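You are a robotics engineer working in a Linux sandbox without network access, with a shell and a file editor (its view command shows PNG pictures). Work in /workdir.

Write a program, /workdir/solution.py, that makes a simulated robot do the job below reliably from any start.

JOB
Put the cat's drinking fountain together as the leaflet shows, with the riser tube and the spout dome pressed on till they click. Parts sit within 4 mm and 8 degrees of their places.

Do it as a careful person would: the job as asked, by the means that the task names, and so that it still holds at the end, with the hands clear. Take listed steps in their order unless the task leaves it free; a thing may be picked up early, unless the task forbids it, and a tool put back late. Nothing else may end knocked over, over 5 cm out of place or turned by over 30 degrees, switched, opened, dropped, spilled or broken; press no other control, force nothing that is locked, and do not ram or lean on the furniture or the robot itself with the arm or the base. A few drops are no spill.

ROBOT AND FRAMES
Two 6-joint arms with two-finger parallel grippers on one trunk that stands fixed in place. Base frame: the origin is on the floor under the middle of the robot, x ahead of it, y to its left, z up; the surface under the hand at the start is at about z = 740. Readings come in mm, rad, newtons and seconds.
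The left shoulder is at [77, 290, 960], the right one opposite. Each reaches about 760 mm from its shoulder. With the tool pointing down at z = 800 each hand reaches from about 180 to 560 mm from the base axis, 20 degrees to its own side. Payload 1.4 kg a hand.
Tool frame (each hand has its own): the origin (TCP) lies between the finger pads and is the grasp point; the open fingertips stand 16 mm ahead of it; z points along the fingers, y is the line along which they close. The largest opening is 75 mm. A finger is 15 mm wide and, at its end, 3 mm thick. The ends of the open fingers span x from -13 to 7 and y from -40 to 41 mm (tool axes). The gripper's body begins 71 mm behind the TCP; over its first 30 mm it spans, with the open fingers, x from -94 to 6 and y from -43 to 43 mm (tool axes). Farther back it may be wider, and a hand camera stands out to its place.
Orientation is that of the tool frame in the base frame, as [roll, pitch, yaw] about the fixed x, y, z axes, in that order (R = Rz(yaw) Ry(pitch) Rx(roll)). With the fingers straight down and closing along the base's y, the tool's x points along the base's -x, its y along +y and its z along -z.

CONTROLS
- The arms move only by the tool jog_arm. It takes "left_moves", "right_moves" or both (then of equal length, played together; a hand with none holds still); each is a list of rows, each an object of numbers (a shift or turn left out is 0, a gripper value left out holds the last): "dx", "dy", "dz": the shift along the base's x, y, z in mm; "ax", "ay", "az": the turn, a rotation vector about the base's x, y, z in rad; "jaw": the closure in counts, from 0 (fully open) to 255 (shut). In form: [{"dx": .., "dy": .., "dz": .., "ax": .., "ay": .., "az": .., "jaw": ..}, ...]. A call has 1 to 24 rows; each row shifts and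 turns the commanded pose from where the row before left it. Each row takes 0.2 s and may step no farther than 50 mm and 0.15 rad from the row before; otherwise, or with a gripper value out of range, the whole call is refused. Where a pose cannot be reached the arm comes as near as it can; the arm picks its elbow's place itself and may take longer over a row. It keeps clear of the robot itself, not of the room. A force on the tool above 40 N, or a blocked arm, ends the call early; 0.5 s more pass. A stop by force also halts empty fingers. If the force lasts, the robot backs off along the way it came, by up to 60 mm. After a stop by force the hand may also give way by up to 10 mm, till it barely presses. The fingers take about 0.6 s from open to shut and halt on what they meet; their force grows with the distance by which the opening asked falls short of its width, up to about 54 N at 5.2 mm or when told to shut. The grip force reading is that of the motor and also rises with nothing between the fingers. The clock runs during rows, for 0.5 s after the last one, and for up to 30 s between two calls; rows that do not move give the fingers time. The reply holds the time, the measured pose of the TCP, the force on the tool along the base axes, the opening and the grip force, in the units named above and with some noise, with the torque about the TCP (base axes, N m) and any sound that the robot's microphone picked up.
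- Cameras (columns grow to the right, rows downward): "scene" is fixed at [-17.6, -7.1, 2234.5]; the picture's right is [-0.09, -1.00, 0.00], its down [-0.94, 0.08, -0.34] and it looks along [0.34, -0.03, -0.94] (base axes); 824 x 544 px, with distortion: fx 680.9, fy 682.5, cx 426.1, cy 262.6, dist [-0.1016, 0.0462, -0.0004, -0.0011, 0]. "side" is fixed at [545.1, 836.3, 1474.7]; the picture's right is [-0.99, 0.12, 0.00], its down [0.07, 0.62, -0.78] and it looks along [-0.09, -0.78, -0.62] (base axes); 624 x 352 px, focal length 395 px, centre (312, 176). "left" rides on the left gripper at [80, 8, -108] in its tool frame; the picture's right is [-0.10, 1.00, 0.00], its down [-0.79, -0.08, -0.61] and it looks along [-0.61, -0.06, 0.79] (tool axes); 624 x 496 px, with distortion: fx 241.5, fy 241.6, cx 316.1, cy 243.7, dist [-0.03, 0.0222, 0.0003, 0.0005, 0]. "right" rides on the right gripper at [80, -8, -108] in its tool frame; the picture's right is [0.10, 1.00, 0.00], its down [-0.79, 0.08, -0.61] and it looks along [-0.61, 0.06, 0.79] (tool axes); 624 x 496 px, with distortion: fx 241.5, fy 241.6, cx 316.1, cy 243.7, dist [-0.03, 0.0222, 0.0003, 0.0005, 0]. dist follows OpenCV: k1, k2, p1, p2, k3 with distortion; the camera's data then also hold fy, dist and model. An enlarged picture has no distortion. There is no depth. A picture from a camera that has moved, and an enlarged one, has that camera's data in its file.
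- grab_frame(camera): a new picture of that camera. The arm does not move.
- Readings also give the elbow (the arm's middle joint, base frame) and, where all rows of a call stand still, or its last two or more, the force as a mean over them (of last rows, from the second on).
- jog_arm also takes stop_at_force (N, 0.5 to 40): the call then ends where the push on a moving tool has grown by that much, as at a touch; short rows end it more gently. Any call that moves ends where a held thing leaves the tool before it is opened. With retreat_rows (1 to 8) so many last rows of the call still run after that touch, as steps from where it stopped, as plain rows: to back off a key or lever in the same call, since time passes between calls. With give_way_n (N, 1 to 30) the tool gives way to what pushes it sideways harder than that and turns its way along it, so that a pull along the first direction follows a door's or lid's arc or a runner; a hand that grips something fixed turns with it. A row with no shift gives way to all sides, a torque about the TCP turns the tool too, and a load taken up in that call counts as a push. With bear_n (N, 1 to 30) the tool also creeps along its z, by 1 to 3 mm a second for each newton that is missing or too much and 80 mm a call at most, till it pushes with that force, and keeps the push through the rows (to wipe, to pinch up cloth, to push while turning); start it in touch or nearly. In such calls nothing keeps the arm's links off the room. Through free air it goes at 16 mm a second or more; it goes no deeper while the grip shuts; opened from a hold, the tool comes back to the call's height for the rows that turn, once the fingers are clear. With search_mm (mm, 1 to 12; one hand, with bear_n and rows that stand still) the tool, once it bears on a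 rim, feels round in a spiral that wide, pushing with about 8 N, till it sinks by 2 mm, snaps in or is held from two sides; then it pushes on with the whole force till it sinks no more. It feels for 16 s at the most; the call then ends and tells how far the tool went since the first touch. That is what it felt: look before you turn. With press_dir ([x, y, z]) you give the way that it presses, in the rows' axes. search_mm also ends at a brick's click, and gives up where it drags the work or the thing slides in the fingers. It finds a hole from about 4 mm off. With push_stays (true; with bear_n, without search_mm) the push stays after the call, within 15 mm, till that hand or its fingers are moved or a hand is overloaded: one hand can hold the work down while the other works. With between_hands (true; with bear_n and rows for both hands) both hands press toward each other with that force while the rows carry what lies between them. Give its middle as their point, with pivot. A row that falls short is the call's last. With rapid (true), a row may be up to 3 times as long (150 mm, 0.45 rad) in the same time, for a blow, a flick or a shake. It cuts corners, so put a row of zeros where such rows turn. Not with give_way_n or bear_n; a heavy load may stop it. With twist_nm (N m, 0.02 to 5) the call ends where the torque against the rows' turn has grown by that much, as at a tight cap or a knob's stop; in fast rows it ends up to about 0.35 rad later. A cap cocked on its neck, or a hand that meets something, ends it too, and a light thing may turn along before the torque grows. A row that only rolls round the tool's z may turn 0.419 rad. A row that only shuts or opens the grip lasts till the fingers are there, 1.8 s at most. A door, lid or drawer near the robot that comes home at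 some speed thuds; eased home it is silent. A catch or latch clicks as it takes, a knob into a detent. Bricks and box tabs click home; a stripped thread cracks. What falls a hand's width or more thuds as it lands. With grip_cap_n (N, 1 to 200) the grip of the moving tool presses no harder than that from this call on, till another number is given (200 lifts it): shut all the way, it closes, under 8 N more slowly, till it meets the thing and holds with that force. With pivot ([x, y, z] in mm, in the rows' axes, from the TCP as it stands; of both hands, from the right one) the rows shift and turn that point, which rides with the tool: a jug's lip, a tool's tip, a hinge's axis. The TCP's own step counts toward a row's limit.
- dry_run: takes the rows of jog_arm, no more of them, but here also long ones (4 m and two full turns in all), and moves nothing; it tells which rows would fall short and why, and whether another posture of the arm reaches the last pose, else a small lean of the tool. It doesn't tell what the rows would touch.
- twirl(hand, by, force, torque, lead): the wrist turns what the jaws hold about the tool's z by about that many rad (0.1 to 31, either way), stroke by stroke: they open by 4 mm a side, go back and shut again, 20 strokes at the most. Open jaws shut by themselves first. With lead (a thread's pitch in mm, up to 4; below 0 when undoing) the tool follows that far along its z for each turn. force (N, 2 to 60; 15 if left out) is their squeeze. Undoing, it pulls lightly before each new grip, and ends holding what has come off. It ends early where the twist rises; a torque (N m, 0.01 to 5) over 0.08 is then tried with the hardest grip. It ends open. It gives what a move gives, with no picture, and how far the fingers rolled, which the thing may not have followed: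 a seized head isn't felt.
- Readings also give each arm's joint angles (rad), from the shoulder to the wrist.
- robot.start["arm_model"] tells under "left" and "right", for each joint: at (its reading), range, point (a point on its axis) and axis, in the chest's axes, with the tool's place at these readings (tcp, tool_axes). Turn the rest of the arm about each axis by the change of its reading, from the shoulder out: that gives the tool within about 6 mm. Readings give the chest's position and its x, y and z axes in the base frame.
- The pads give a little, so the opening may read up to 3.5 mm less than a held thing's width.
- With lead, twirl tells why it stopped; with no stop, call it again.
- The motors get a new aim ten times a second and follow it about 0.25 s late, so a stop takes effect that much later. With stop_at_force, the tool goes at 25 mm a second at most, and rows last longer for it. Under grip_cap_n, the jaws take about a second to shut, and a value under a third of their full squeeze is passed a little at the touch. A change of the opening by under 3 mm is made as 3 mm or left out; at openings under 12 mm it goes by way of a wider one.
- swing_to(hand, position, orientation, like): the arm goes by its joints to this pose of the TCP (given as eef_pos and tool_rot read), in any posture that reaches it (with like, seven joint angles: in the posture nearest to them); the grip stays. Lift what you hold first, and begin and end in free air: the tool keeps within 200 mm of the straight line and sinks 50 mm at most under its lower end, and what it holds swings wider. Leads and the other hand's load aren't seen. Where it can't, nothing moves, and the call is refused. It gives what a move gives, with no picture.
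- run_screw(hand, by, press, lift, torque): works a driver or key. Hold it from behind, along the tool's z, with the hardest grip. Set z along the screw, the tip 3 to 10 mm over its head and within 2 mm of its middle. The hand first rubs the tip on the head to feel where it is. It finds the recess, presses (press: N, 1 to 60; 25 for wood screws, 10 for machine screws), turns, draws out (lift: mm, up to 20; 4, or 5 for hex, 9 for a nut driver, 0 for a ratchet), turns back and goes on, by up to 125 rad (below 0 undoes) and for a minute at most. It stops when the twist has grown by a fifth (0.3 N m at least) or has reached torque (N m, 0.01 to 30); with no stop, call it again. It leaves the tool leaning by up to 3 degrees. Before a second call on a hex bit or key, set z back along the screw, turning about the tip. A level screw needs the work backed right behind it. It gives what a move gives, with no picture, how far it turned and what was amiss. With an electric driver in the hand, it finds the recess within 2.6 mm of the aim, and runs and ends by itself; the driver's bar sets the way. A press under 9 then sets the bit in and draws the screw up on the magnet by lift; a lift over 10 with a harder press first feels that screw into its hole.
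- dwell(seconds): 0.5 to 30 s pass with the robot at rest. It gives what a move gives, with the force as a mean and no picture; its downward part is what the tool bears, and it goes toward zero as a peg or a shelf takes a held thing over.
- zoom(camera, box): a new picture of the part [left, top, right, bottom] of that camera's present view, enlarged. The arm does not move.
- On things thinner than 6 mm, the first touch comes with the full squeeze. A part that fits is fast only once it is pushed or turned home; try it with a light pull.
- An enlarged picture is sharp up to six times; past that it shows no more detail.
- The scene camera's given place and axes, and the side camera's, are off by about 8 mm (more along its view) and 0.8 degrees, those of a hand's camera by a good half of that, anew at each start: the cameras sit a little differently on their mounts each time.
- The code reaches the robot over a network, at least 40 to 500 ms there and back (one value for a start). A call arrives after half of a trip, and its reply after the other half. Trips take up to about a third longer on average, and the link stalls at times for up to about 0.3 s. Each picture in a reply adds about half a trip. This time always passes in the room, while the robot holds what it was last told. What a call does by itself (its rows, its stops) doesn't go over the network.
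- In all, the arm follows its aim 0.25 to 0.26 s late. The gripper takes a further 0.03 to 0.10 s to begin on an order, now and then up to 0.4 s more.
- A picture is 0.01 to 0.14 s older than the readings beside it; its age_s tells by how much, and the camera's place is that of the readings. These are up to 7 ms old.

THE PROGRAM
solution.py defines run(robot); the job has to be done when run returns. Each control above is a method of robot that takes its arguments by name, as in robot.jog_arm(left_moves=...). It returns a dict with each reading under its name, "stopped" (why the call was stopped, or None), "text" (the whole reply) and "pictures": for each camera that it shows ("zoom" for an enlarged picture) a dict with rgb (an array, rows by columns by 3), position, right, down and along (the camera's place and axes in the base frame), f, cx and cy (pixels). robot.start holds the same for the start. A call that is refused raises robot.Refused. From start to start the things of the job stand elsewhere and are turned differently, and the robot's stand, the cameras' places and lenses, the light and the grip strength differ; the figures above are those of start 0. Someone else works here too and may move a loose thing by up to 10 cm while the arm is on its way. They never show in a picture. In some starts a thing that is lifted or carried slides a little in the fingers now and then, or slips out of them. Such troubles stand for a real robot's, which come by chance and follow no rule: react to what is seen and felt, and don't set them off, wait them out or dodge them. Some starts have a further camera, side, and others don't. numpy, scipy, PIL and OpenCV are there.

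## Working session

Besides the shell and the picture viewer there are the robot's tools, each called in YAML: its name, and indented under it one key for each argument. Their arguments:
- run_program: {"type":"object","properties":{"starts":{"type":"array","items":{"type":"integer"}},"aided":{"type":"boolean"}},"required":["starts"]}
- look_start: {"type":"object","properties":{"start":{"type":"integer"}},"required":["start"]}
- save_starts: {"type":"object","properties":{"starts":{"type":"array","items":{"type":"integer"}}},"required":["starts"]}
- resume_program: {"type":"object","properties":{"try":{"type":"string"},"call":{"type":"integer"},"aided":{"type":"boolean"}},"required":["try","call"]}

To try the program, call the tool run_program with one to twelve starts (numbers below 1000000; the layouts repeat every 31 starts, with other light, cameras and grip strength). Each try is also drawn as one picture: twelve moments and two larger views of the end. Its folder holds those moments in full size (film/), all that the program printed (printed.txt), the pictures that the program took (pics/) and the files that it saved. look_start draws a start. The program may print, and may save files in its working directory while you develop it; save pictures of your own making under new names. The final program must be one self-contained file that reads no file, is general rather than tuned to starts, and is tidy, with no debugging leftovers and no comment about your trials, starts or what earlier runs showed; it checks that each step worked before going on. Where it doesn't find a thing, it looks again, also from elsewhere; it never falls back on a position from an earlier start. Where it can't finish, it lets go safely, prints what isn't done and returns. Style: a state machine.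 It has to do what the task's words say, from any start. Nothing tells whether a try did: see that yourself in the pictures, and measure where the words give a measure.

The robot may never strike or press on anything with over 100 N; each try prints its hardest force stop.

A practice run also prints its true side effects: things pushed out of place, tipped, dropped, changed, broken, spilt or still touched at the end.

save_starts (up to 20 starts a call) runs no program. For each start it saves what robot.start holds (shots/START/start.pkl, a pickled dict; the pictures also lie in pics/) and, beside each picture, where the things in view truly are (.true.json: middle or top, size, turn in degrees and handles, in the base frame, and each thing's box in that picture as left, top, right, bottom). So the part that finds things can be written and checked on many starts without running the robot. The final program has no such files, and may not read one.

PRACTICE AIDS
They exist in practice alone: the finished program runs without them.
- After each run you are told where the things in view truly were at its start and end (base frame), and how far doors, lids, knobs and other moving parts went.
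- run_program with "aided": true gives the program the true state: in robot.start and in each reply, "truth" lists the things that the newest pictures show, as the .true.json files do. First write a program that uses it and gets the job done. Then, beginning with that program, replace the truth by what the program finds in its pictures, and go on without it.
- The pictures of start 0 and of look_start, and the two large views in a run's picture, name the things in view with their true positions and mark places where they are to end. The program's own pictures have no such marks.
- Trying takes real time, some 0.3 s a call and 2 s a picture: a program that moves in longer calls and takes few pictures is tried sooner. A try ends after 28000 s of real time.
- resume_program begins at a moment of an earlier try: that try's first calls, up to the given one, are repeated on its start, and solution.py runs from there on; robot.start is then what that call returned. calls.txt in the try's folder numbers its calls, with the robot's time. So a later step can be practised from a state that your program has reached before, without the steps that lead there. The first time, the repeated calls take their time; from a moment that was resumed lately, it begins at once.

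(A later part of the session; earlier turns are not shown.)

run_program:
  starts: [50,37,68,69,70,71,72,74,75,77,78,79]
  aided: true

```text
start 50: the program ran to its end; ended at 826 s after 444 calls; force stops 0; side effects: none; picture: runs/034_start50/film.png
truly, at the start (base frame, mm): fountain tank middle [459.0, 16.0, 782.0], turned 4.0 degrees; fountain pump middle [321.0, 228.0, 763.0], turned -158.0 degrees; foam block middle [388.0, 145.0, 755.0], turned -98.0 degrees; pump cover middle [279.0, -20.0, 760.0], turned -93.0 degrees; filter deck middle [516.0, 202.0, 752.0], turned 171.0 degrees; carbon filter middle [369.0, 453.0, 749.0], turned -77.0 degrees; drinking plate middle [490.0, -230.0, 754.0], turned -19.0 degrees; riser tube middle [305.0, -225.0, 790.0], turned -127.0 degrees; spout dome middle [265.0, -313.0, 765.0], turned -107.0 degrees; drying stand middle [281.0, -257.0, 753.0], turned -127.0 degrees
truly, at the end (base frame, mm): fountain tank middle [421.0, -9.0, 782.0], turned 89.0 degrees; fountain pump middle [392.0, -8.0, 767.0], turned 89.0 degrees; foam block middle [427.0, -8.0, 759.0], turned -91.0 degrees; pump cover middle [406.0, -9.0, 764.0], turned 89.0 degrees; filter deck middle [420.0, -8.0, 806.0], turned 89.0 degrees; carbon filter middle [448.0, -9.0, 806.0], turned 89.0 degrees; drinking plate middle [420.0, -8.0, 833.0], turned 89.0 degrees; riser tube middle [384.0, -8.0, 821.0], turned -136.0 degrees; spout dome middle [384.0, -8.0, 866.0], turned -137.0 degrees; drying stand middle [281.0, -257.0, 753.0], turned -127.0 degrees
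pump: stopped in row 4 (left hand): the held thing left the tool; the commanded pose is now the measured one
pump: the fingers met something
pump: not where expected: pump
foam: not where expected: deck
The fountain is put together.
end 444 calls ['pump', 'foam', 'cover', 'riser', 'deck', 'filter', 'plate', 'dome']

start 37: the program ran to its end; ended at 459 s after 300 calls; force stops 0; side effects: none; picture: runs/034_start37/film.png
truly, at the start (base frame, mm): fountain tank middle [408.0, 70.0, 782.0], turned 176.0 degrees; fountain pump middle [282.0, 197.0, 763.0], turned -6.0 degrees; foam block middle [416.0, 215.0, 755.0], turned -98.0 degrees; pump cover middle [337.0, 427.0, 760.0], turned 165.0 degrees; filter deck middle [531.0, 376.0, 752.0], turned 155.0 degrees; carbon filter middle [377.0, 571.0, 749.0], turned -174.0 degrees; drinking plate middle [619.0, -219.0, 754.0], turned 106.0 degrees; riser tube middle [412.0, -215.0, 790.0], turned -111.0 degrees; spout dome middle [309.0, -207.0, 757.0], turned 87.0 degrees; drying stand middle [398.0, -252.0, 753.0], turned -111.0 degrees
truly, at the end (base frame, mm): fountain tank middle [408.0, 52.0, 782.0], turned 150.0 degrees; fountain pump middle [394.0, 28.0, 767.0], turned 152.0 degrees; foam block middle [409.0, 57.0, 759.0], turned 150.0 degrees; pump cover middle [400.0, 39.0, 764.0], turned 150.0 degrees; filter deck middle [408.0, 52.0, 806.0], turned 150.0 degrees; carbon filter middle [422.0, 75.0, 806.0], turned 150.0 degrees; drinking plate middle [408.0, 52.0, 833.0], turned 150.0 degrees; riser tube middle [390.0, 21.0, 821.0], turned -65.0 degrees; spout dome middle [390.0, 21.0, 866.0], turned 92.0 degrees; drying stand middle [397.0, -252.0, 753.0], turned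 -110.0 degrees
The fountain is put together.
end 300 calls ['pump', 'foam', 'cover', 'riser', 'deck', 'filter', 'plate', 'dome']

start 68: the program ran to its end; ended at 963 s after 512 calls; force stops 0; side effects: none; picture: runs/034_start68/film.png
truly, at the start (base frame, mm): fountain tank middle [408.0, 69.0, 782.0], turned 176.0 degrees; fountain pump middle [282.0, 197.0, 763.0], turned -6.0 degrees; foam block middle [416.0, 215.0, 755.0], turned -98.0 degrees; pump cover middle [337.0, 427.0, 760.0], turned 165.0 degrees; filter deck middle [531.0, 376.0, 752.0], turned 155.0 degrees; carbon filter middle [378.0, 571.0, 749.0], turned -174.0 degrees; drinking plate middle [619.0, -219.0, 754.0], turned 106.0 degrees; riser tube middle [412.0, -215.0, 790.0], turned -111.0 degrees; spout dome middle [309.0, -207.0, 757.0], turned 87.0 degrees; drying stand middle [398.0, -252.0, 753.0], turned -111.0 degrees
truly, at the end (base frame, mm): fountain tank middle [386.0, 6.0, 782.0], turned 135.0 degrees; fountain pump middle [366.0, -13.0, 767.0], turned 134.0 degrees; foam block middle [389.0, 10.0, 759.0], turned 136.0 degrees; pump cover middle [375.0, -4.0, 764.0], turned 135.0 degrees; filter deck middle [385.0, 6.0, 806.0], turned 135.0 degrees; carbon filter middle [405.0, 25.0, 806.0], turned 135.0 degrees; drinking plate middle [385.0, 6.0, 833.0], turned 135.0 degrees; riser tube middle [360.0, -19.0, 821.0], turned 23.0 degrees; spout dome middle [360.0, -19.0, 866.0], turned 18.0 degrees; drying stand middle [397.0, -253.0, 753.0], turned -110.0 degrees
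pump: stopped in row 4 (left hand): the held thing left the tool; the commanded pose is now the measured one
pump: the fingers met something
pump: the fingers met something
pump: stopped in row 5 (right hand): the held thing left the tool; the commanded pose is now the measured one
pump: not where expected: pump
foam: stopped in row 3 (left hand): the held thing left the tool; the commanded pose is now the measured one
The fountain is put together.
end 512 calls ['pump', 'foam', 'cover', 'riser', 'deck', 'filter', 'plate', 'dome']

start 69: the program ran to its end; ended at 871 s after 512 calls; force stops 0; side effects: none; picture: runs/034_start69/film.png
truly, at the start (base frame, mm): fountain tank middle [516.0, 81.0, 782.0], turned -107.0 degrees; fountain pump middle [369.0, 82.0, 763.0], turned 84.0 degrees; foam block middle [517.0, -128.0, 755.0], turned 129.0 degrees; pump cover middle [336.0, 358.0, 760.0], turned -111.0 degrees; filter deck middle [501.0, 308.0, 752.0], turned 109.0 degrees; carbon filter middle [419.0, 467.0, 749.0], turned 19.0 degrees; drinking plate middle [681.0, -278.0, 754.0], turned 168.0 degrees; riser tube middle [375.0, -264.0, 790.0], turned -92.0 degrees; spout dome middle [415.0, -78.0, 757.0], turned -74.0 degrees; drying stand middle [373.0, -304.0, 753.0], turned -92.0 degrees
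truly, at the end (base frame, mm): fountain tank middle [508.0, 102.0, 782.0], turned 180.0 degrees; fountain pump middle [508.0, 73.0, 767.0], turned 179.0 degrees; foam block middle [507.0, 107.0, 759.0], turned 179.0 degrees; pump cover middle [507.0, 86.0, 764.0], turned 180.0 degrees; filter deck middle [507.0, 101.0, 806.0], turned -180.0 degrees; carbon filter middle [507.0, 129.0, 806.0], turned 0.0 degrees; drinking plate middle [507.0, 100.0, 833.0], turned 180.0 degrees; riser tube middle [508.0, 65.0, 821.0], turned -48.0 degrees; spout dome middle [508.0, 65.0, 866.0], turned -29.0 degrees; drying stand middle [373.0, -304.0, 753.0], turned -92.0 degrees
tank: stopped in row 5 (left hand): the held thing left the tool; the commanded pose is now the measured one
pump: not where expected: pump
pump: not where expected: pump
filter: stopped in row 8 (left hand): the held thing left the tool; the commanded pose is now the measured one
filter: stopped in row 7 (left hand): the held thing left the tool; the commanded pose is now the measured one
plate: the fingers met something
The fountain is put together.
end 512 calls ['pump', 'foam', 'cover', 'riser', 'deck', 'filter', 'plate', 'dome']

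start 70: the program ran to its end; ended at 556 s after 365 calls; force stops 0; side effects: none; picture: runs/034_start70/film.png
truly, at the start (base frame, mm): fountain tank middle [424.0, -28.0, 782.0], turned -100.0 degrees; fountain pump middle [263.0, 392.0, 763.0], turned 23.0 degrees; foam block middle [417.0, -212.0, 755.0], turned -41.0 degrees; pump cover middle [466.0, 135.0, 760.0], turned 74.0 degrees; filter deck middle [439.0, 379.0, 752.0], turned 156.0 degrees; carbon filter middle [303.0, 206.0, 749.0], turned -129.0 degrees; drinking plate middle [500.0, -366.0, 754.0], turned 80.0 degrees; riser tube middle [305.0, -340.0, 790.0], turned -74.0 degrees; spout dome middle [285.0, -54.0, 757.0], turned 128.0 degrees; drying stand middle [316.0, -378.0, 753.0], turned -74.0 degrees
truly, at the end (base frame, mm): fountain tank middle [401.0, -21.0, 782.0], turned 121.0 degrees; fountain pump middle [377.0, -36.0, 767.0], turned 121.0 degrees; foam block middle [405.0, -18.0, 759.0], turned -59.0 degrees; pump cover middle [388.0, -29.0, 764.0], turned 121.0 degrees; filter deck middle [400.0, -22.0, 806.0], turned 121.0 degrees; carbon filter middle [425.0, -8.0, 806.0], turned 121.0 degrees; drinking plate middle [400.0, -22.0, 833.0], turned 121.0 degrees; riser tube middle [370.0, -41.0, 821.0], turned -132.0 degrees; spout dome middle [370.0, -41.0, 866.0], turned -127.0 degrees; drying stand middle [316.0, -378.0, 753.0], turned -74.0 degrees
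riser: no click
The fountain is put together.
end 365 calls ['pump', 'foam', 'cover', 'riser', 'deck', 'filter', 'plate', 'dome']

start 71: the program ran to its end; ended at 1038 s after 490 calls; force stops 0; side effects: none; picture: runs/034_start71/film.png
truly, at the start (base frame, mm): fountain tank middle [465.0, 95.0, 782.0], turned -31.0 degrees; fountain pump middle [308.0, 273.0, 763.0], turned 126.0 degrees; foam block middle [232.0, -76.0, 755.0], turned 75.0 degrees; pump cover middle [442.0, 263.0, 760.0], turned 5.0 degrees; filter deck middle [354.0, 409.0, 752.0], turned -96.0 degrees; carbon filter middle [247.0, 141.0, 749.0], turned -148.0 degrees; drinking plate middle [496.0, -133.0, 754.0], turned -176.0 degrees; riser tube middle [234.0, -205.0, 790.0], turned -70.0 degrees; spout dome middle [342.0, -237.0, 757.0], turned -159.0 degrees; drying stand middle [247.0, -242.0, 753.0], turned -70.0 degrees; leaflet middle [705.0, 126.0, 873.0], turned -90.0 degrees
truly, at the end (base frame, mm): fountain tank middle [378.0, 57.0, 782.0], turned 32.0 degrees; fountain pump middle [364.0, 81.0, 767.0], turned 32.0 degrees; foam block middle [381.0, 52.0, 759.0], turned -148.0 degrees; pump cover middle [370.0, 70.0, 764.0], turned 32.0 degrees; filter deck middle [378.0, 58.0, 806.0], turned 32.0 degrees; carbon filter middle [393.0, 34.0, 806.0], turned 32.0 degrees; drinking plate middle [378.0, 58.0, 833.0], turned 32.0 degrees; riser tube middle [360.0, 88.0, 821.0], turned -147.0 degrees; spout dome middle [360.0, 88.0, 866.0], turned -153.0 degrees; drying stand middle [247.0, -242.0, 753.0], turned -71.0 degrees
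pump: stopped in row 6 (left hand): the held thing left the tool; the commanded pose is now the measured one
pump: not where expected: pump
pump: no clear way
pump: no route
foam: stopped in row 5 (right hand): the held thing left the tool; the commanded pose is now the measured one
foam: stopped in row 5 (left hand): the held thing left the tool; the commanded pose is now the measured one
The fountain is put together.
end 490 calls ['pump', 'foam', 'cover', 'riser', 'deck', 'filter', 'plate', 'dome']

start 72: the program ran to its end; ended at 494 s after 337 calls; force stops 0; side effects: none; picture: runs/034_start72/film.png
truly, at the start (base frame, mm): fountain tank middle [485.0, 60.0, 782.0], turned 171.0 degrees; fountain pump middle [263.0, 177.0, 763.0], turned 112.0 degrees; foam block middle [353.0, 102.0, 755.0], turned 74.0 degrees; pump cover middle [526.0, 205.0, 760.0], turned -63.0 degrees; filter deck middle [345.0, 473.0, 752.0], turned 2.0 degrees; carbon filter middle [544.0, 409.0, 749.0], turned 75.0 degrees; drinking plate middle [578.0, -227.0, 754.0], turned 173.0 degrees; riser tube middle [347.0, -121.0, 790.0], turned -122.0 degrees; spout dome middle [374.0, -330.0, 757.0], turned -150.0 degrees; drying stand middle [326.0, -155.0, 753.0], turned -122.0 degrees
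truly, at the end (base frame, mm): fountain tank middle [466.0, 9.0, 782.0], turned 148.0 degrees; fountain pump middle [451.0, -15.0, 767.0], turned 148.0 degrees; foam block middle [468.0, 14.0, 759.0], turned -33.0 degrees; pump cover middle [458.0, -4.0, 764.0], turned 148.0 degrees; filter deck middle [466.0, 8.0, 806.0], turned 148.0 degrees; carbon filter middle [482.0, 32.0, 806.0], turned -32.0 degrees; drinking plate middle [466.0, 9.0, 833.0], turned 148.0 degrees; riser tube middle [447.0, -22.0, 821.0], turned -106.0 degrees; spout dome middle [447.0, -22.0, 866.0], turned -159.0 degrees; drying stand middle [327.0, -153.0, 753.0], turned -121.0 degrees
The fountain is put together.
end 337 calls ['pump', 'foam', 'cover', 'riser', 'deck', 'filter', 'plate', 'dome']

start 74: the program ran to its end; ended at 665 s after 436 calls; force stops 0; side effects: none; picture: runs/034_start74/film.png
truly, at the start (base frame, mm): fountain tank middle [489.0, 59.0, 782.0], turned -153.0 degrees; fountain pump middle [304.0, 81.0, 763.0], turned -69.0 degrees; foam block middle [400.0, 209.0, 755.0], turned -39.0 degrees; pump cover middle [515.0, 266.0, 760.0], turned -136.0 degrees; filter deck middle [498.0, 476.0, 752.0], turned 165.0 degrees; carbon filter middle [307.0, 432.0, 749.0], turned 52.0 degrees; drinking plate middle [540.0, -260.0, 754.0], turned -166.0 degrees; riser tube middle [382.0, -118.0, 790.0], turned -93.0 degrees; spout dome middle [354.0, -307.0, 757.0], turned -105.0 degrees; drying stand middle [380.0, -158.0, 753.0], turned -93.0 degrees
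truly, at the end (base frame, mm): fountain tank middle [448.0, 28.0, 782.0], turned 151.0 degrees; fountain pump middle [433.0, 3.0, 767.0], turned 150.0 degrees; foam block middle [451.0, 33.0, 759.0], turned -29.0 degrees; pump cover middle [440.0, 15.0, 764.0], turned 151.0 degrees; filter deck middle [447.0, 27.0, 806.0], turned 151.0 degrees; carbon filter middle [461.0, 52.0, 806.0], turned -29.0 degrees; drinking plate middle [448.0, 27.0, 833.0], turned 150.0 degrees; riser tube middle [429.0, -4.0, 821.0], turned -117.0 degrees; spout dome middle [429.0, -4.0, 866.0], turned -105.0 degrees; drying stand middle [379.0, -159.0, 753.0], turned -93.0 degrees
foam: stopped in row 4 (left hand): the held thing left the tool; the commanded pose is now the measured one
foam: does not go in
The fountain is put together.
end 436 calls ['pump', 'foam', 'cover', 'riser', 'deck', 'filter', 'plate', 'dome']

start 75: the program ran to its end; ended at 564 s after 352 calls; force stops 0; side effects: none; picture: runs/034_start75/film.png
truly, at the start (base frame, mm): fountain tank middle [521.0, -35.0, 782.0], turned 11.0 degrees; fountain pump middle [349.0, 131.0, 763.0], turned 89.0 degrees; foam block middle [443.0, -165.0, 755.0], turned 89.0 degrees; pump cover middle [642.0, 207.0, 760.0], turned -121.0 degrees; filter deck middle [449.0, 291.0, 752.0], turned -3.0 degrees; carbon filter middle [364.0, -129.0, 749.0], turned -108.0 degrees; drinking plate middle [542.0, -331.0, 754.0], turned 5.0 degrees; riser tube middle [369.0, -296.0, 790.0], turned -96.0 degrees; spout dome middle [477.0, -457.0, 757.0], turned -89.0 degrees; drying stand middle [365.0, -336.0, 753.0], turned -96.0 degrees
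truly, at the end (base frame, mm): fountain tank middle [449.0, 9.0, 782.0], turned 58.0 degrees; fountain pump middle [425.0, 25.0, 767.0], turned 58.0 degrees; foam block middle [454.0, 6.0, 759.0], turned 57.0 degrees; pump cover middle [436.0, 17.0, 764.0], turned 57.0 degrees; filter deck middle [448.0, 10.0, 806.0], turned 58.0 degrees; carbon filter middle [473.0, -5.0, 806.0], turned -122.0 degrees; drinking plate middle [448.0, 9.0, 833.0], turned 58.0 degrees; riser tube middle [418.0, 29.0, 821.0], turned -36.0 degrees; spout dome middle [418.0, 29.0, 866.0], turned -44.0 degrees; drying stand middle [365.0, -336.0, 753.0], turned -96.0 degrees
foam: stopped in row 5 (right hand): the held thing left the tool; the commanded pose is now the measured one
The fountain is put together.
end 352 calls ['pump', 'foam', 'cover', 'riser', 'deck', 'filter', 'plate', 'dome']

start 77: the program ran to its end; ended at 579 s after 350 calls; force stops 0; side effects: none; picture: runs/034_start77/film.png
truly, at the start (base frame, mm): fountain tank middle [506.0, -109.0, 782.0], turned -164.0 degrees; fountain pump middle [680.0, -61.0, 763.0], turned -146.0 degrees; foam block middle [431.0, 28.0, 755.0], turned -50.0 degrees; pump cover middle [410.0, 187.0, 760.0], turned -115.0 degrees; filter deck middle [582.0, 152.0, 752.0], turned 174.0 degrees; carbon filter middle [454.0, 340.0, 749.0], turned -23.0 degrees; drinking plate middle [582.0, -426.0, 754.0], turned -19.0 degrees; riser tube middle [381.0, -302.0, 790.0], turned -72.0 degrees; spout dome middle [411.0, -466.0, 757.0], turned -58.0 degrees; drying stand middle [393.0, -340.0, 753.0], turned -72.0 degrees
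truly, at the end (base frame, mm): fountain tank middle [458.0, -121.0, 782.0], turned -179.0 degrees; fountain pump middle [458.0, -150.0, 767.0], turned -179.0 degrees; foam block middle [458.0, -115.0, 759.0], turned 1.0 degrees; pump cover middle [458.0, -136.0, 764.0], turned -179.0 degrees; filter deck middle [458.0, -122.0, 806.0], turned -179.0 degrees; carbon filter middle [458.0, -94.0, 806.0], turned 1.0 degrees; drinking plate middle [458.0, -122.0, 833.0], turned -179.0 degrees; riser tube middle [458.0, -158.0, 821.0], turned -157.0 degrees; spout dome middle [458.0, -158.0, 866.0], turned -103.0 degrees; drying stand middle [392.0, -340.0, 753.0], turned -72.0 degrees
The fountain is put together.
end 350 calls ['pump', 'foam', 'cover', 'riser', 'deck', 'filter', 'plate', 'dome']

start 78: the program ran to its end; ended at 678 s after 386 calls; force stops 0; side effects: none; picture: runs/034_start78/film.png
truly, at the start (base frame, mm): fountain tank middle [479.0, 51.0, 782.0], turned 173.0 degrees; fountain pump middle [387.0, 184.0, 763.0], turned -126.0 degrees; foam block middle [435.0, -174.0, 755.0], turned -2.0 degrees; pump cover middle [535.0, 205.0, 760.0], turned 120.0 degrees; filter deck middle [675.0, 430.0, 752.0], turned 93.0 degrees; carbon filter middle [372.0, 444.0, 749.0], turned -92.0 degrees; drinking plate middle [558.0, -169.0, 754.0], turned 96.0 degrees; riser tube middle [332.0, -234.0, 790.0], turned -86.0 degrees; spout dome middle [422.0, -330.0, 757.0], turned 85.0 degrees; drying stand middle [335.0, -274.0, 753.0], turned -86.0 degrees
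truly, at the end (base frame, mm): fountain tank middle [427.0, 25.0, 782.0], turned 104.0 degrees; fountain pump middle [401.0, 18.0, 767.0], turned 104.0 degrees; foam block middle [432.0, 26.0, 759.0], turned -76.0 degrees; pump cover middle [413.0, 21.0, 764.0], turned 104.0 degrees; filter deck middle [428.0, 26.0, 806.0], turned 105.0 degrees; carbon filter middle [456.0, 32.0, 806.0], turned 105.0 degrees; drinking plate middle [429.0, 25.0, 833.0], turned 104.0 degrees; riser tube middle [393.0, 16.0, 821.0], turned -41.0 degrees; spout dome middle [393.0, 16.0, 866.0], turned 130.0 degrees; drying stand middle [335.0, -274.0, 753.0], turned -86.0 degrees
pump: not where expected: pump
pump: not where expected: pump
The fountain is put together.
end 386 calls ['pump', 'foam', 'cover', 'riser', 'deck', 'filter', 'plate', 'dome']

start 79: the program ran to its end; ended at 733 s after 463 calls; force stops 0; side effects: none; picture: runs/034_start79/film.png
truly, at the start (base frame, mm): fountain tank middle [582.0, 53.0, 782.0], turned 1.0 degrees; fountain pump middle [588.0, 387.0, 763.0], turned 65.0 degrees; foam block middle [378.0, 16.0, 755.0], turned -24.0 degrees; pump cover middle [395.0, 114.0, 760.0], turned 58.0 degrees; filter deck middle [568.0, 243.0, 752.0], turned -3.0 degrees; carbon filter middle [348.0, 220.0, 749.0], turned -19.0 degrees; drinking plate middle [524.0, -197.0, 754.0], turned -5.0 degrees; riser tube middle [389.0, -227.0, 790.0], turned -96.0 degrees; spout dome middle [302.0, -251.0, 757.0], turned -66.0 degrees; drying stand middle [385.0, -267.0, 753.0], turned -96.0 degrees
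truly, at the end (base frame, mm): fountain tank middle [377.0, 46.0, 782.0], turned 90.0 degrees; fountain pump middle [348.0, 46.0, 767.0], turned 90.0 degrees; foam block middle [382.0, 46.0, 759.0], turned -90.0 degrees; pump cover middle [362.0, 46.0, 764.0], turned 90.0 degrees; filter deck middle [376.0, 46.0, 806.0], turned 90.0 degrees; carbon filter middle [404.0, 46.0, 806.0], turned -90.0 degrees; drinking plate middle [375.0, 45.0, 833.0], turned 90.0 degrees; riser tube middle [340.0, 46.0, 821.0], turned 173.0 degrees; spout dome middle [340.0, 46.0, 866.0], turned -45.0 degrees; drying stand middle [386.0, -266.0, 753.0], turned -97.0 degrees
foam: stopped in row 3 (right hand): the held thing left the tool; the commanded pose is now the measured one
foam: stopped in row 4 (left hand): the held thing left the tool; the commanded pose is now the measured one
foam: stopped in row 5 (left hand): the held thing left the tool; the commanded pose is now the measured one
foam: stopped in row 4 (left hand): the held thing left the tool; the commanded pose is now the measured one
foam: stopped in row 4 (left hand): the held thing left the tool; the commanded pose is now the measured one
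deck: no route
The fountain is put together.
end 463 calls ['pump', 'foam', 'cover', 'riser', 'deck', 'filter', 'plate', 'dome']
```

```bash
cd /workdir; for s in 68 71 74 75 79; do echo "#### $s"; grep -v " see " runs/034_start$s/log.txt | grep -B5 -A2 "^!! setback stopped" | grep -v "^!! setback" | cut -c1-170; done | head -150
```

```text
#### 68
  #79 move l [ -0.5   0.9 -38.8   0.3   0.1  -0.1] -> [ 0.8 -0.7  1.1  0.0 -0.0  0.0] F [-0.3  0.   0.1] calls 1 
  #81 left {} F [0.2, 0.1, -0.5] op 43.5 51.8 | 
  #82 move l [ 0.0  0.0 35.0  0.0  0.0  0.0] -> [-1.6  1.1 -1.1  0.2  0.4  0.0] F [ 0.4 -0.8 -1. ] calls 1 
== #83 t=139 real=319 carry pump true c=[284.0, 196.0, 799.0] yaw=-6.0 tilt=1 z=[775.0, 822.0] | est [275.5 193.8 775.5] yaw -6.1 lean 0.9
  #84 left {} F [0.3, -0.1, -0.6] op 0.0 36.0 | stopped in row 4 (left hand): the held thing left the tool; the commanded pose is now the measured one
== #84 t=140 real=321 recover pump true c=[300.0, 192.0, 763.0] yaw=-12.0 tilt=0 z=[740.0, 786.0] | est [280.3 191.2 832.1] yaw -6.2 lean 1.2
  #88 move l [ 0.0  0.0 39.4  0.0  0.0  0.0] -> [-0.9  0.3 -1.7  0.2  0.1  0.2] F [ 0.9 -0.4 -0.3] calls 1 
--
  #144 move r [-1.0  1.7  1.6  0.3 -0.1  0.1] -> [-1.2 -1.2 -0.5 -0.3  0.3  0.0] F [-0.3 -0.5 -0.6] calls 1 
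  #146 right {} F [-0.8, 0.0, 0.7] op 43.2 51.7 | 
  #147 move r [ 0.0  0.0 35.0  0.0  0.0  0.0] -> [ 1.1  2.7  6.8  0.7 -0.3 -0.1] F [-0.4 -0.6 -0.7] calls 1 
== #148 t=271 real=520 carry pump true c=[313.0, 232.0, 785.0] yaw=168.0 tilt=91 z=[766.0, 803.0] | est [308.  241.1 787.4] yaw -13.2 lean 89.8
  #150 right {} F [0.8, -0.2, 0.3] op 0.0 36.2 | heard: thud, thud stopped in row 5 (right hand): the held thing left the tool; the commanded pose is now the measured one
== #150 t=279 real=532 recover pump true c=[423.0, 165.0, 763.0] yaw=-141.0 tilt=0 z=[740.0, 786.0] | est [453.3  -5.4 974.5] yaw -106.8 lean 52.1
  #154 move r [ 0.0  0.0 10.0  0.0  0.0  0.0] -> [ 0.6  0.1  0.7 -0.1  0.0 -0.0] F [-1.4 -0.9 -1. ] calls 1 
--
== #274 t=598 real=1219 approach foam 
  #278 move l [ -0.7   0.5 -28.9   0.5   1.4  -0.2] -> [-0.8  0.6  0.0  0.4  1.1 -0.2] F [1.  0.8 0.5] calls 1 
== #278 t=608 real=1233 take foam true c=[411.0, 213.0, 755.0] yaw=-105.0 tilt=0 z=[740.0, 770.0] | est [403.3 207.9 739.4] yaw 74.6 lean 0.7
  #280 move l [ -0.2   0.6 -22.1   0.4   1.0  -0.1] -> [-1.2  0.7 -0.6  0.3  0.9  0.1] F [-0.6 -0.3  0.4] calls 1 
  #282 left {} F [0.4, -0.1, -0.3] op 33.2 6.1 | stopped in row 3 (left hand): the held thing left the tool; the commanded pose is now the measured one
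== #282 t=611 real=1244 recover foam true c=[412.0, 212.0, 755.0] yaw=-104.0 tilt=0 z=[740.0, 770.0] | est [403.3 208.  739.4] yaw 74.6 lean 0.7
  #283 move l [  0.0   0.0 128.8   0.0   0.0   0.0] -> [ 2.4  0.1 -2.5  0.2 -0.0 -0.5] F [-1.6  1.4 -0.9] calls 1 
#### 71
  #122 move l [ -0.5   0.3 -39.7   0.2   0.2   0.4] -> [-0.4 -0.1  0.7 -0.1  0.1 -0.1] F [0.6 0.2 0.2] calls 1 
  #124 left {} F [0.5, -0.1, 0.6] op 43.4 50.9 | 
  #125 move l [ 0.0  0.0 35.0  0.0  0.0  0.0] -> [-0.9  0.1 -1.8  0.0  0.0 -0.0] F [ 0.5  0.1 -1.9] calls 1 
== #126 t=210 real=457 carry pump true c=[309.0, 273.0, 799.0] yaw=126.0 tilt=0 z=[776.0, 823.0] | est [309.3 269.5 776. ] yaw 124.5 lean 0.4
  #127 left {} F [0.6, 0.5, -1.1] op 0.0 38.9 | stopped in row 6 (left hand): the held thing left the tool; the commanded pose is now the measured one
== #127 t=213 real=460 recover pump true c=[338.0, 250.0, 763.0] yaw=153.0 tilt=0 z=[740.0, 786.0] | est [309.7 269.5 856.4] yaw 124.5 lean 0.6
  #131 move l [ 0.0  0.0 14.7  0.0  0.0  0.0] -> [ 0.1  0.0 -1.7  0.0  0.5  0.0] F [-0.8 -0.7  0. ] calls 1 
--
== #224 t=528 real=1066 take foam true c=[232.0, -76.0, 755.0] yaw=75.0 tilt=0 z=[740.0, 770.0] | est [222.4 -79.1 740.2] yaw 73.5 lean 0.3
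  #226 move r [  0.8   1.4 -20.9   0.8  -0.2  -0.1] -> [-0.1  1.8  0.8  0.6 -0.1  0.1] F [0.1 0.3 0.9] calls 1 
  #227 move r [-0.1  1.8  0.8  0.6 -0.1  0.1] -> [-0.4  1.2 -0.2  0.5 -0.0  0.1] F [ 0.8  0.3 -0.5] calls 1 
  !! TRUTH moved foam [232.0, -76.0, 755.0] 75.0 -> [234.0, -77.0, 755.0] 67.0 #229
  #229 right {} F [0.3, -0.3, -0.7] op 35.2 4.0 | stopped in row 5 (right hand): the held thing left the tool; the commanded pose is now the measured one
== #229 t=534 real=1077 recover foam true c=[234.0, -77.0, 755.0] yaw=67.0 tilt=1 z=[740.0, 770.0] | est [222.6 -79.  740.4] yaw 73.4 lean 0.2
  #230 move r [  0.0   0.0 127.5   0.0   0.0   0.0] -> [-0.2 -0.3 -0.6 -0.1  0.1  0.1] F [-0.6  0.8 -1.2] calls 1 
--
== #238 t=560 real=1126 take foam true c=[233.0, -78.0, 755.0] yaw=67.0 tilt=0 z=[740.0, 770.0] | est [223.8 -80.3 740.8] yaw 65.7 lean 0.2
  #240 move l [ -2.1  -0.8 -20.5   0.5   0.3   0.6] -> [-2.1  0.1 -0.1  0.3  0.1  0.3] F [0.5 0.5 0.4] calls 1 
  #241 move l [-2.1  0.1 -0.1  0.3  0.1  0.3] -> [-1.8 -0.2 -0.2  0.2  0.1  0.3] F [ 1.9 -1.3  0.7] calls 1 
  #242 move l [-1.8 -0.2 -0.2  0.2  0.1  0.3] -> [-2.0  0.1 -1.7  0.3  0.1  0.3] F [ 0.1 -0.6 -0.6] calls 1 
  #244 left {} F [-1.0, 1.6, -0.2] op 35.0 3.9 | stopped in row 5 (left hand): the held thing left the tool; the commanded pose is now the measured one
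== #244 t=567 real=1138 recover foam true c=[234.0, -78.0, 756.0] yaw=67.0 tilt=0 z=[741.0, 771.0] | est [223.6 -80.4 741.1] yaw 65.8 lean 0.0
  #245 move l [ 0.0  0.0 74.5  0.0  0.0  0.0] -> [ 0.8 -1.5 -0.1 -0.6 -0.4  0.1] F [-1.1  2.  -0.4] calls 1 
#### 74
  #123 move l [ -0.8   1.2 -27.0   0.1  -0.1   0.5] -> [-0.1  0.0 -0.6 -0.0  0.3 -0.4] F [0.8 0.9 0. ] calls 1 
== #123 t=193 real=451 take foam true c=[400.0, 209.0, 755.0] yaw=-39.0 tilt=0 z=[740.0, 770.0] | est [403.2 207.9 739.5] yaw 140.9 lean 0.4
  #125 move l [ -0.1   0.4 -22.4  -0.0   0.1  -0.3] -> [ 1.5  0.0  1.0 -0.2 -0.3  0.2] F [0.4 0.5 1.1] calls 1 
  #126 move l [ 1.5  0.0  1.0 -0.2 -0.3  0.2] -> [-1.1  1.1  0.1  0.0  0.2  0.2] F [-0.7 -0.1 -0.9] calls 1 
  #128 left {} F [-0.9, 0.7, 2.4] op 34.3 4.6 | stopped in row 4 (left hand): the held thing left the tool; the commanded pose is now the measured one
== #128 t=197 real=461 recover foam true c=[401.0, 208.0, 755.0] yaw=-38.0 tilt=1 z=[740.0, 770.0] | est [403.2 208.  739.4] yaw 140.9 lean 0.4
  #129 move l [  0.0   0.0 128.9   0.0   0.0   0.0] -> [ 0.6 -0.4 -1.4 -0.0 -0.0  0.1] F [-0.3 -0.1 -0.5] calls 1 
#### 75
== #93 t=147 real=340 approach foam 
  #96 move r [  2.8  -0.2 -25.3   0.1  -0.7  -0.4] -> [ 1.6 -0.1  1.9 -0.0 -0.2 -0.0] F [ 0.1 -0.4  0.4] calls 1 
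== #96 t=153 real=350 take foam true c=[443.0, -165.0, 755.0] yaw=89.0 tilt=0 z=[740.0, 770.0] | est [ 450.6 -150.   740.1] yaw 92.6 lean 0.6
  #98 move r [  2.5   0.3 -21.0  -0.1  -0.0  -0.9] -> [ 0.7  0.3  0.4  0.1 -0.1  0.0] F [-0.5  0.   1.1] calls 1 
  #100 right {} F [-0.5, -0.8, -0.2] op 34.3 5.1 | stopped in row 5 (right hand): the held thing left the tool; the commanded pose is now the measured one
== #100 t=156 real=357 recover foam true c=[443.0, -165.0, 755.0] yaw=89.0 tilt=0 z=[740.0, 770.0] | est [ 452.9 -149.8  739.9] yaw 91.6 lean 0.6
  #101 move r [  0.0   0.0 129.0   0.0   0.0   0.0] -> [ 0.4 -0.1  1.5 -0.1 -0.0 -0.1] F [-1.  -0.5 -0.1] calls 1 
#### 79
== #135 t=208 real=460 approach foam 
  #139 move r [ -0.9  -0.5 -20.2   0.4  -0.6  -0.0] -> [ 0.8  0.9  1.5  0.4 -0.3  0.0] F [-0.6 -0.7  1. ] calls 1 
== #139 t=220 real=473 take foam true c=[378.0, 16.0, 755.0] yaw=-24.0 tilt=0 z=[740.0, 770.0] | est [379.2  17.4 739.9] yaw 155.9 lean 0.3
  #141 move r [  0.4   0.6 -24.0   0.4  -0.2   0.2] -> [ 0.4  0.2  0.2 -0.2  0.2 -0.2] F [-0.3 -0.1  0.9] calls 1 
  #143 right {} F [-1.2, -0.8, -0.2] op 16.5 6.3 | stopped in row 3 (right hand): the held thing left the tool; the commanded pose is now the measured one
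== #143 t=224 real=479 recover foam true c=[379.0, 17.0, 756.0] yaw=-24.0 tilt=0 z=[741.0, 771.0] | est [379.3  17.4 739.9] yaw 155.9 lean 0.2
  #144 move r [  0.0   0.0 131.7   0.0   0.0   0.0] -> [-1.7 -0.9  1.0  0.0 -0.1 -0.1] F [-0.6  0.  -1. ] calls 1 
--
  #154 move l [ -3.6  -1.8 -21.9  -0.3  -0.4   0.3] -> [-3.1  0.8  0.0  0.2  0.0  0.6] F [-0.1 -1.   0.6] calls 1 
  #155 move l [-3.1  0.8  0.0  0.2  0.0  0.6] -> [-1.0  0.2  1.9  0.1 -0.0  0.8] F [ 1.5 -0.5 -0.4] calls 1 
  #156 move l [-1.0  0.2  1.9  0.1 -0.0  0.8] -> [ 0.5 -1.3  1.7 -0.3 -0.4  0.8] F [ 0.9 -0.4 -0.1] calls 1 
  !! TRUTH moved foam [380.0, 17.0, 755.0] -25.0 -> [377.0, 17.0, 755.0] -34.0 #158
  #158 left {} F [-0.9, 0.2, -0.8] op 34.7 5.3 | stopped in row 4 (left hand): the held thing left the tool; the commanded pose is now the measured one
== #158 t=252 real=516 recover foam true c=[377.0, 17.0, 755.0] yaw=-34.0 tilt=0 z=[740.0, 770.0] | est [381.3  19.4 739.6] yaw 155.4 lean 0.3
  #159 move l [  0.0   0.0 131.5   0.0   0.0   0.0] -> [ 2.3 -0.8  1.3  0.2  0.2  0.1] F [ 0.5 -1.1 -0.3] calls 1 
--
== #165 t=269 real=539 take foam true c=[373.0, 16.0, 755.0] yaw=-34.0 tilt=0 z=[740.0, 770.0] | est [374.1  17.5 739.7] yaw 146.3 lean 0.5
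  #167 move l [  2.0  -0.8 -21.3   0.2   0.0   0.1] -> [ 1.4 -1.6  0.7 -0.3  0.1  0.1] F [-0.5  0.9 -0.1] calls 1 
  #168 move l [ 1.4 -1.6  0.7 -0.3  0.1  0.1] -> [ 0.7 -0.3 -0.1 -0.1 -0.0 -0.1] F [-1.4  1.6  1. ] calls 1 
  !! TRUTH moved foam [373.0, 16.0, 755.0] -34.0 -> [373.0, 17.0, 755.0] -47.0 #170
  #170 left {} F [0.8, 0.2, -0.3] op 35.0 0.2 | stopped in row 5 (left hand): the held thing left the tool; the commanded pose is now the measured one
== #170 t=273 real=546 recover foam true c=[373.0, 17.0, 755.0] yaw=-47.0 tilt=0 z=[740.0, 770.0] | est [373.6  17.5 739.6] yaw 146.3 lean 0.5
  #171 move l [  0.0   0.0 128.2   0.0   0.0   0.0] -> [ 0.4 -0.4  1.2 -0.1 -0.1  0.1] F [ 1.4 -0.8 -0.9] calls 1 
--
  #177 move l [  0.8   0.6 -25.0  -0.1  -0.3   0.3] -> [-1.0  1.5 -1.3  0.1  0.2  0.1] F [-0.1  0.1  0.2] calls 1 
== #177 t=289 real=569 take foam true c=[373.0, 16.0, 755.0] yaw=-47.0 tilt=0 z=[740.0, 770.0] | est [374.6  17.8 739.5] yaw 133.5 lean 0.1
  #179 move l [ -1.4   1.1 -23.3   0.2   0.3   0.0] -> [ 1.0 -1.3  1.4 -0.2 -0.1  0.0] F [-0.3  0.9  0.6] calls 1 
  #180 move l [ 1.0 -1.3  1.4 -0.2 -0.1  0.0] -> [-0.3  0.0  0.3 -0.0  0.1 -0.0] F [-0.2 -0.7 -0.1] calls 1 
  #182 left {} F [0.6, -0.1, 1.4] op 33.6 7.4 | stopped in row 4 (left hand): the held thing left the tool; the commanded pose is now the measured one
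== #182 t=293 real=577 recover foam true c=[373.0, 15.0, 755.0] yaw=-50.0 tilt=0 z=[740.0, 770.0] | est [374.5  17.7 739.7] yaw 133.6 lean 0.2
  #183 move l [  0.0   0.0 128.9   0.0   0.0   0.0] -> [ 0.7 -0.8  1.2 -0.2 -0.2  0.1] F [-0.2 -0.1  0.3] calls 1 
--
  #189 move l [ -0.1  -0.3 -27.2   0.0  -0.2  -0.2] -> [-0.7 -0.5  0.0 -0.1 -0.0 -0.1] F [1.2 0.3 1. ] calls 1 
== #189 t=306 real=596 take foam true c=[372.0, 16.0, 755.0] yaw=-50.0 tilt=0 z=[740.0, 770.0] | est [373.8  18.4 739.5] yaw 129.9 lean 0.2
  #191 move l [ -1.5  -0.8 -21.8  -0.1   0.0  -0.1] -> [-0.0 -0.1  0.0  0.1  0.1  0.1] F [ 1.2  0.  -0.1] calls 1 
  !! TRUTH moved foam [372.0, 16.0, 755.0] -50.0 -> [376.0, 18.0, 755.0] -60.0 #193
  #193 left {} F [-0.6, 1.1, -1.0] op 35.8 0.0 | stopped in row 4 (left hand): the held thing left the tool; the commanded pose is now the measured one
== #193 t=310 real=604 recover foam true c=[376.0, 18.0, 755.0] yaw=-60.0 tilt=0 z=[740.0, 770.0] | est [373.6  18.3 739.7] yaw 130.0 lean 0.3
  #194 move l [  0.0   0.0 127.8   0.0   0.0   0.0] -> [-0.3 -0.4  1.5  0.0  0.0  0.0] F [ 0.1 -1.  -0.5] calls 1 
```

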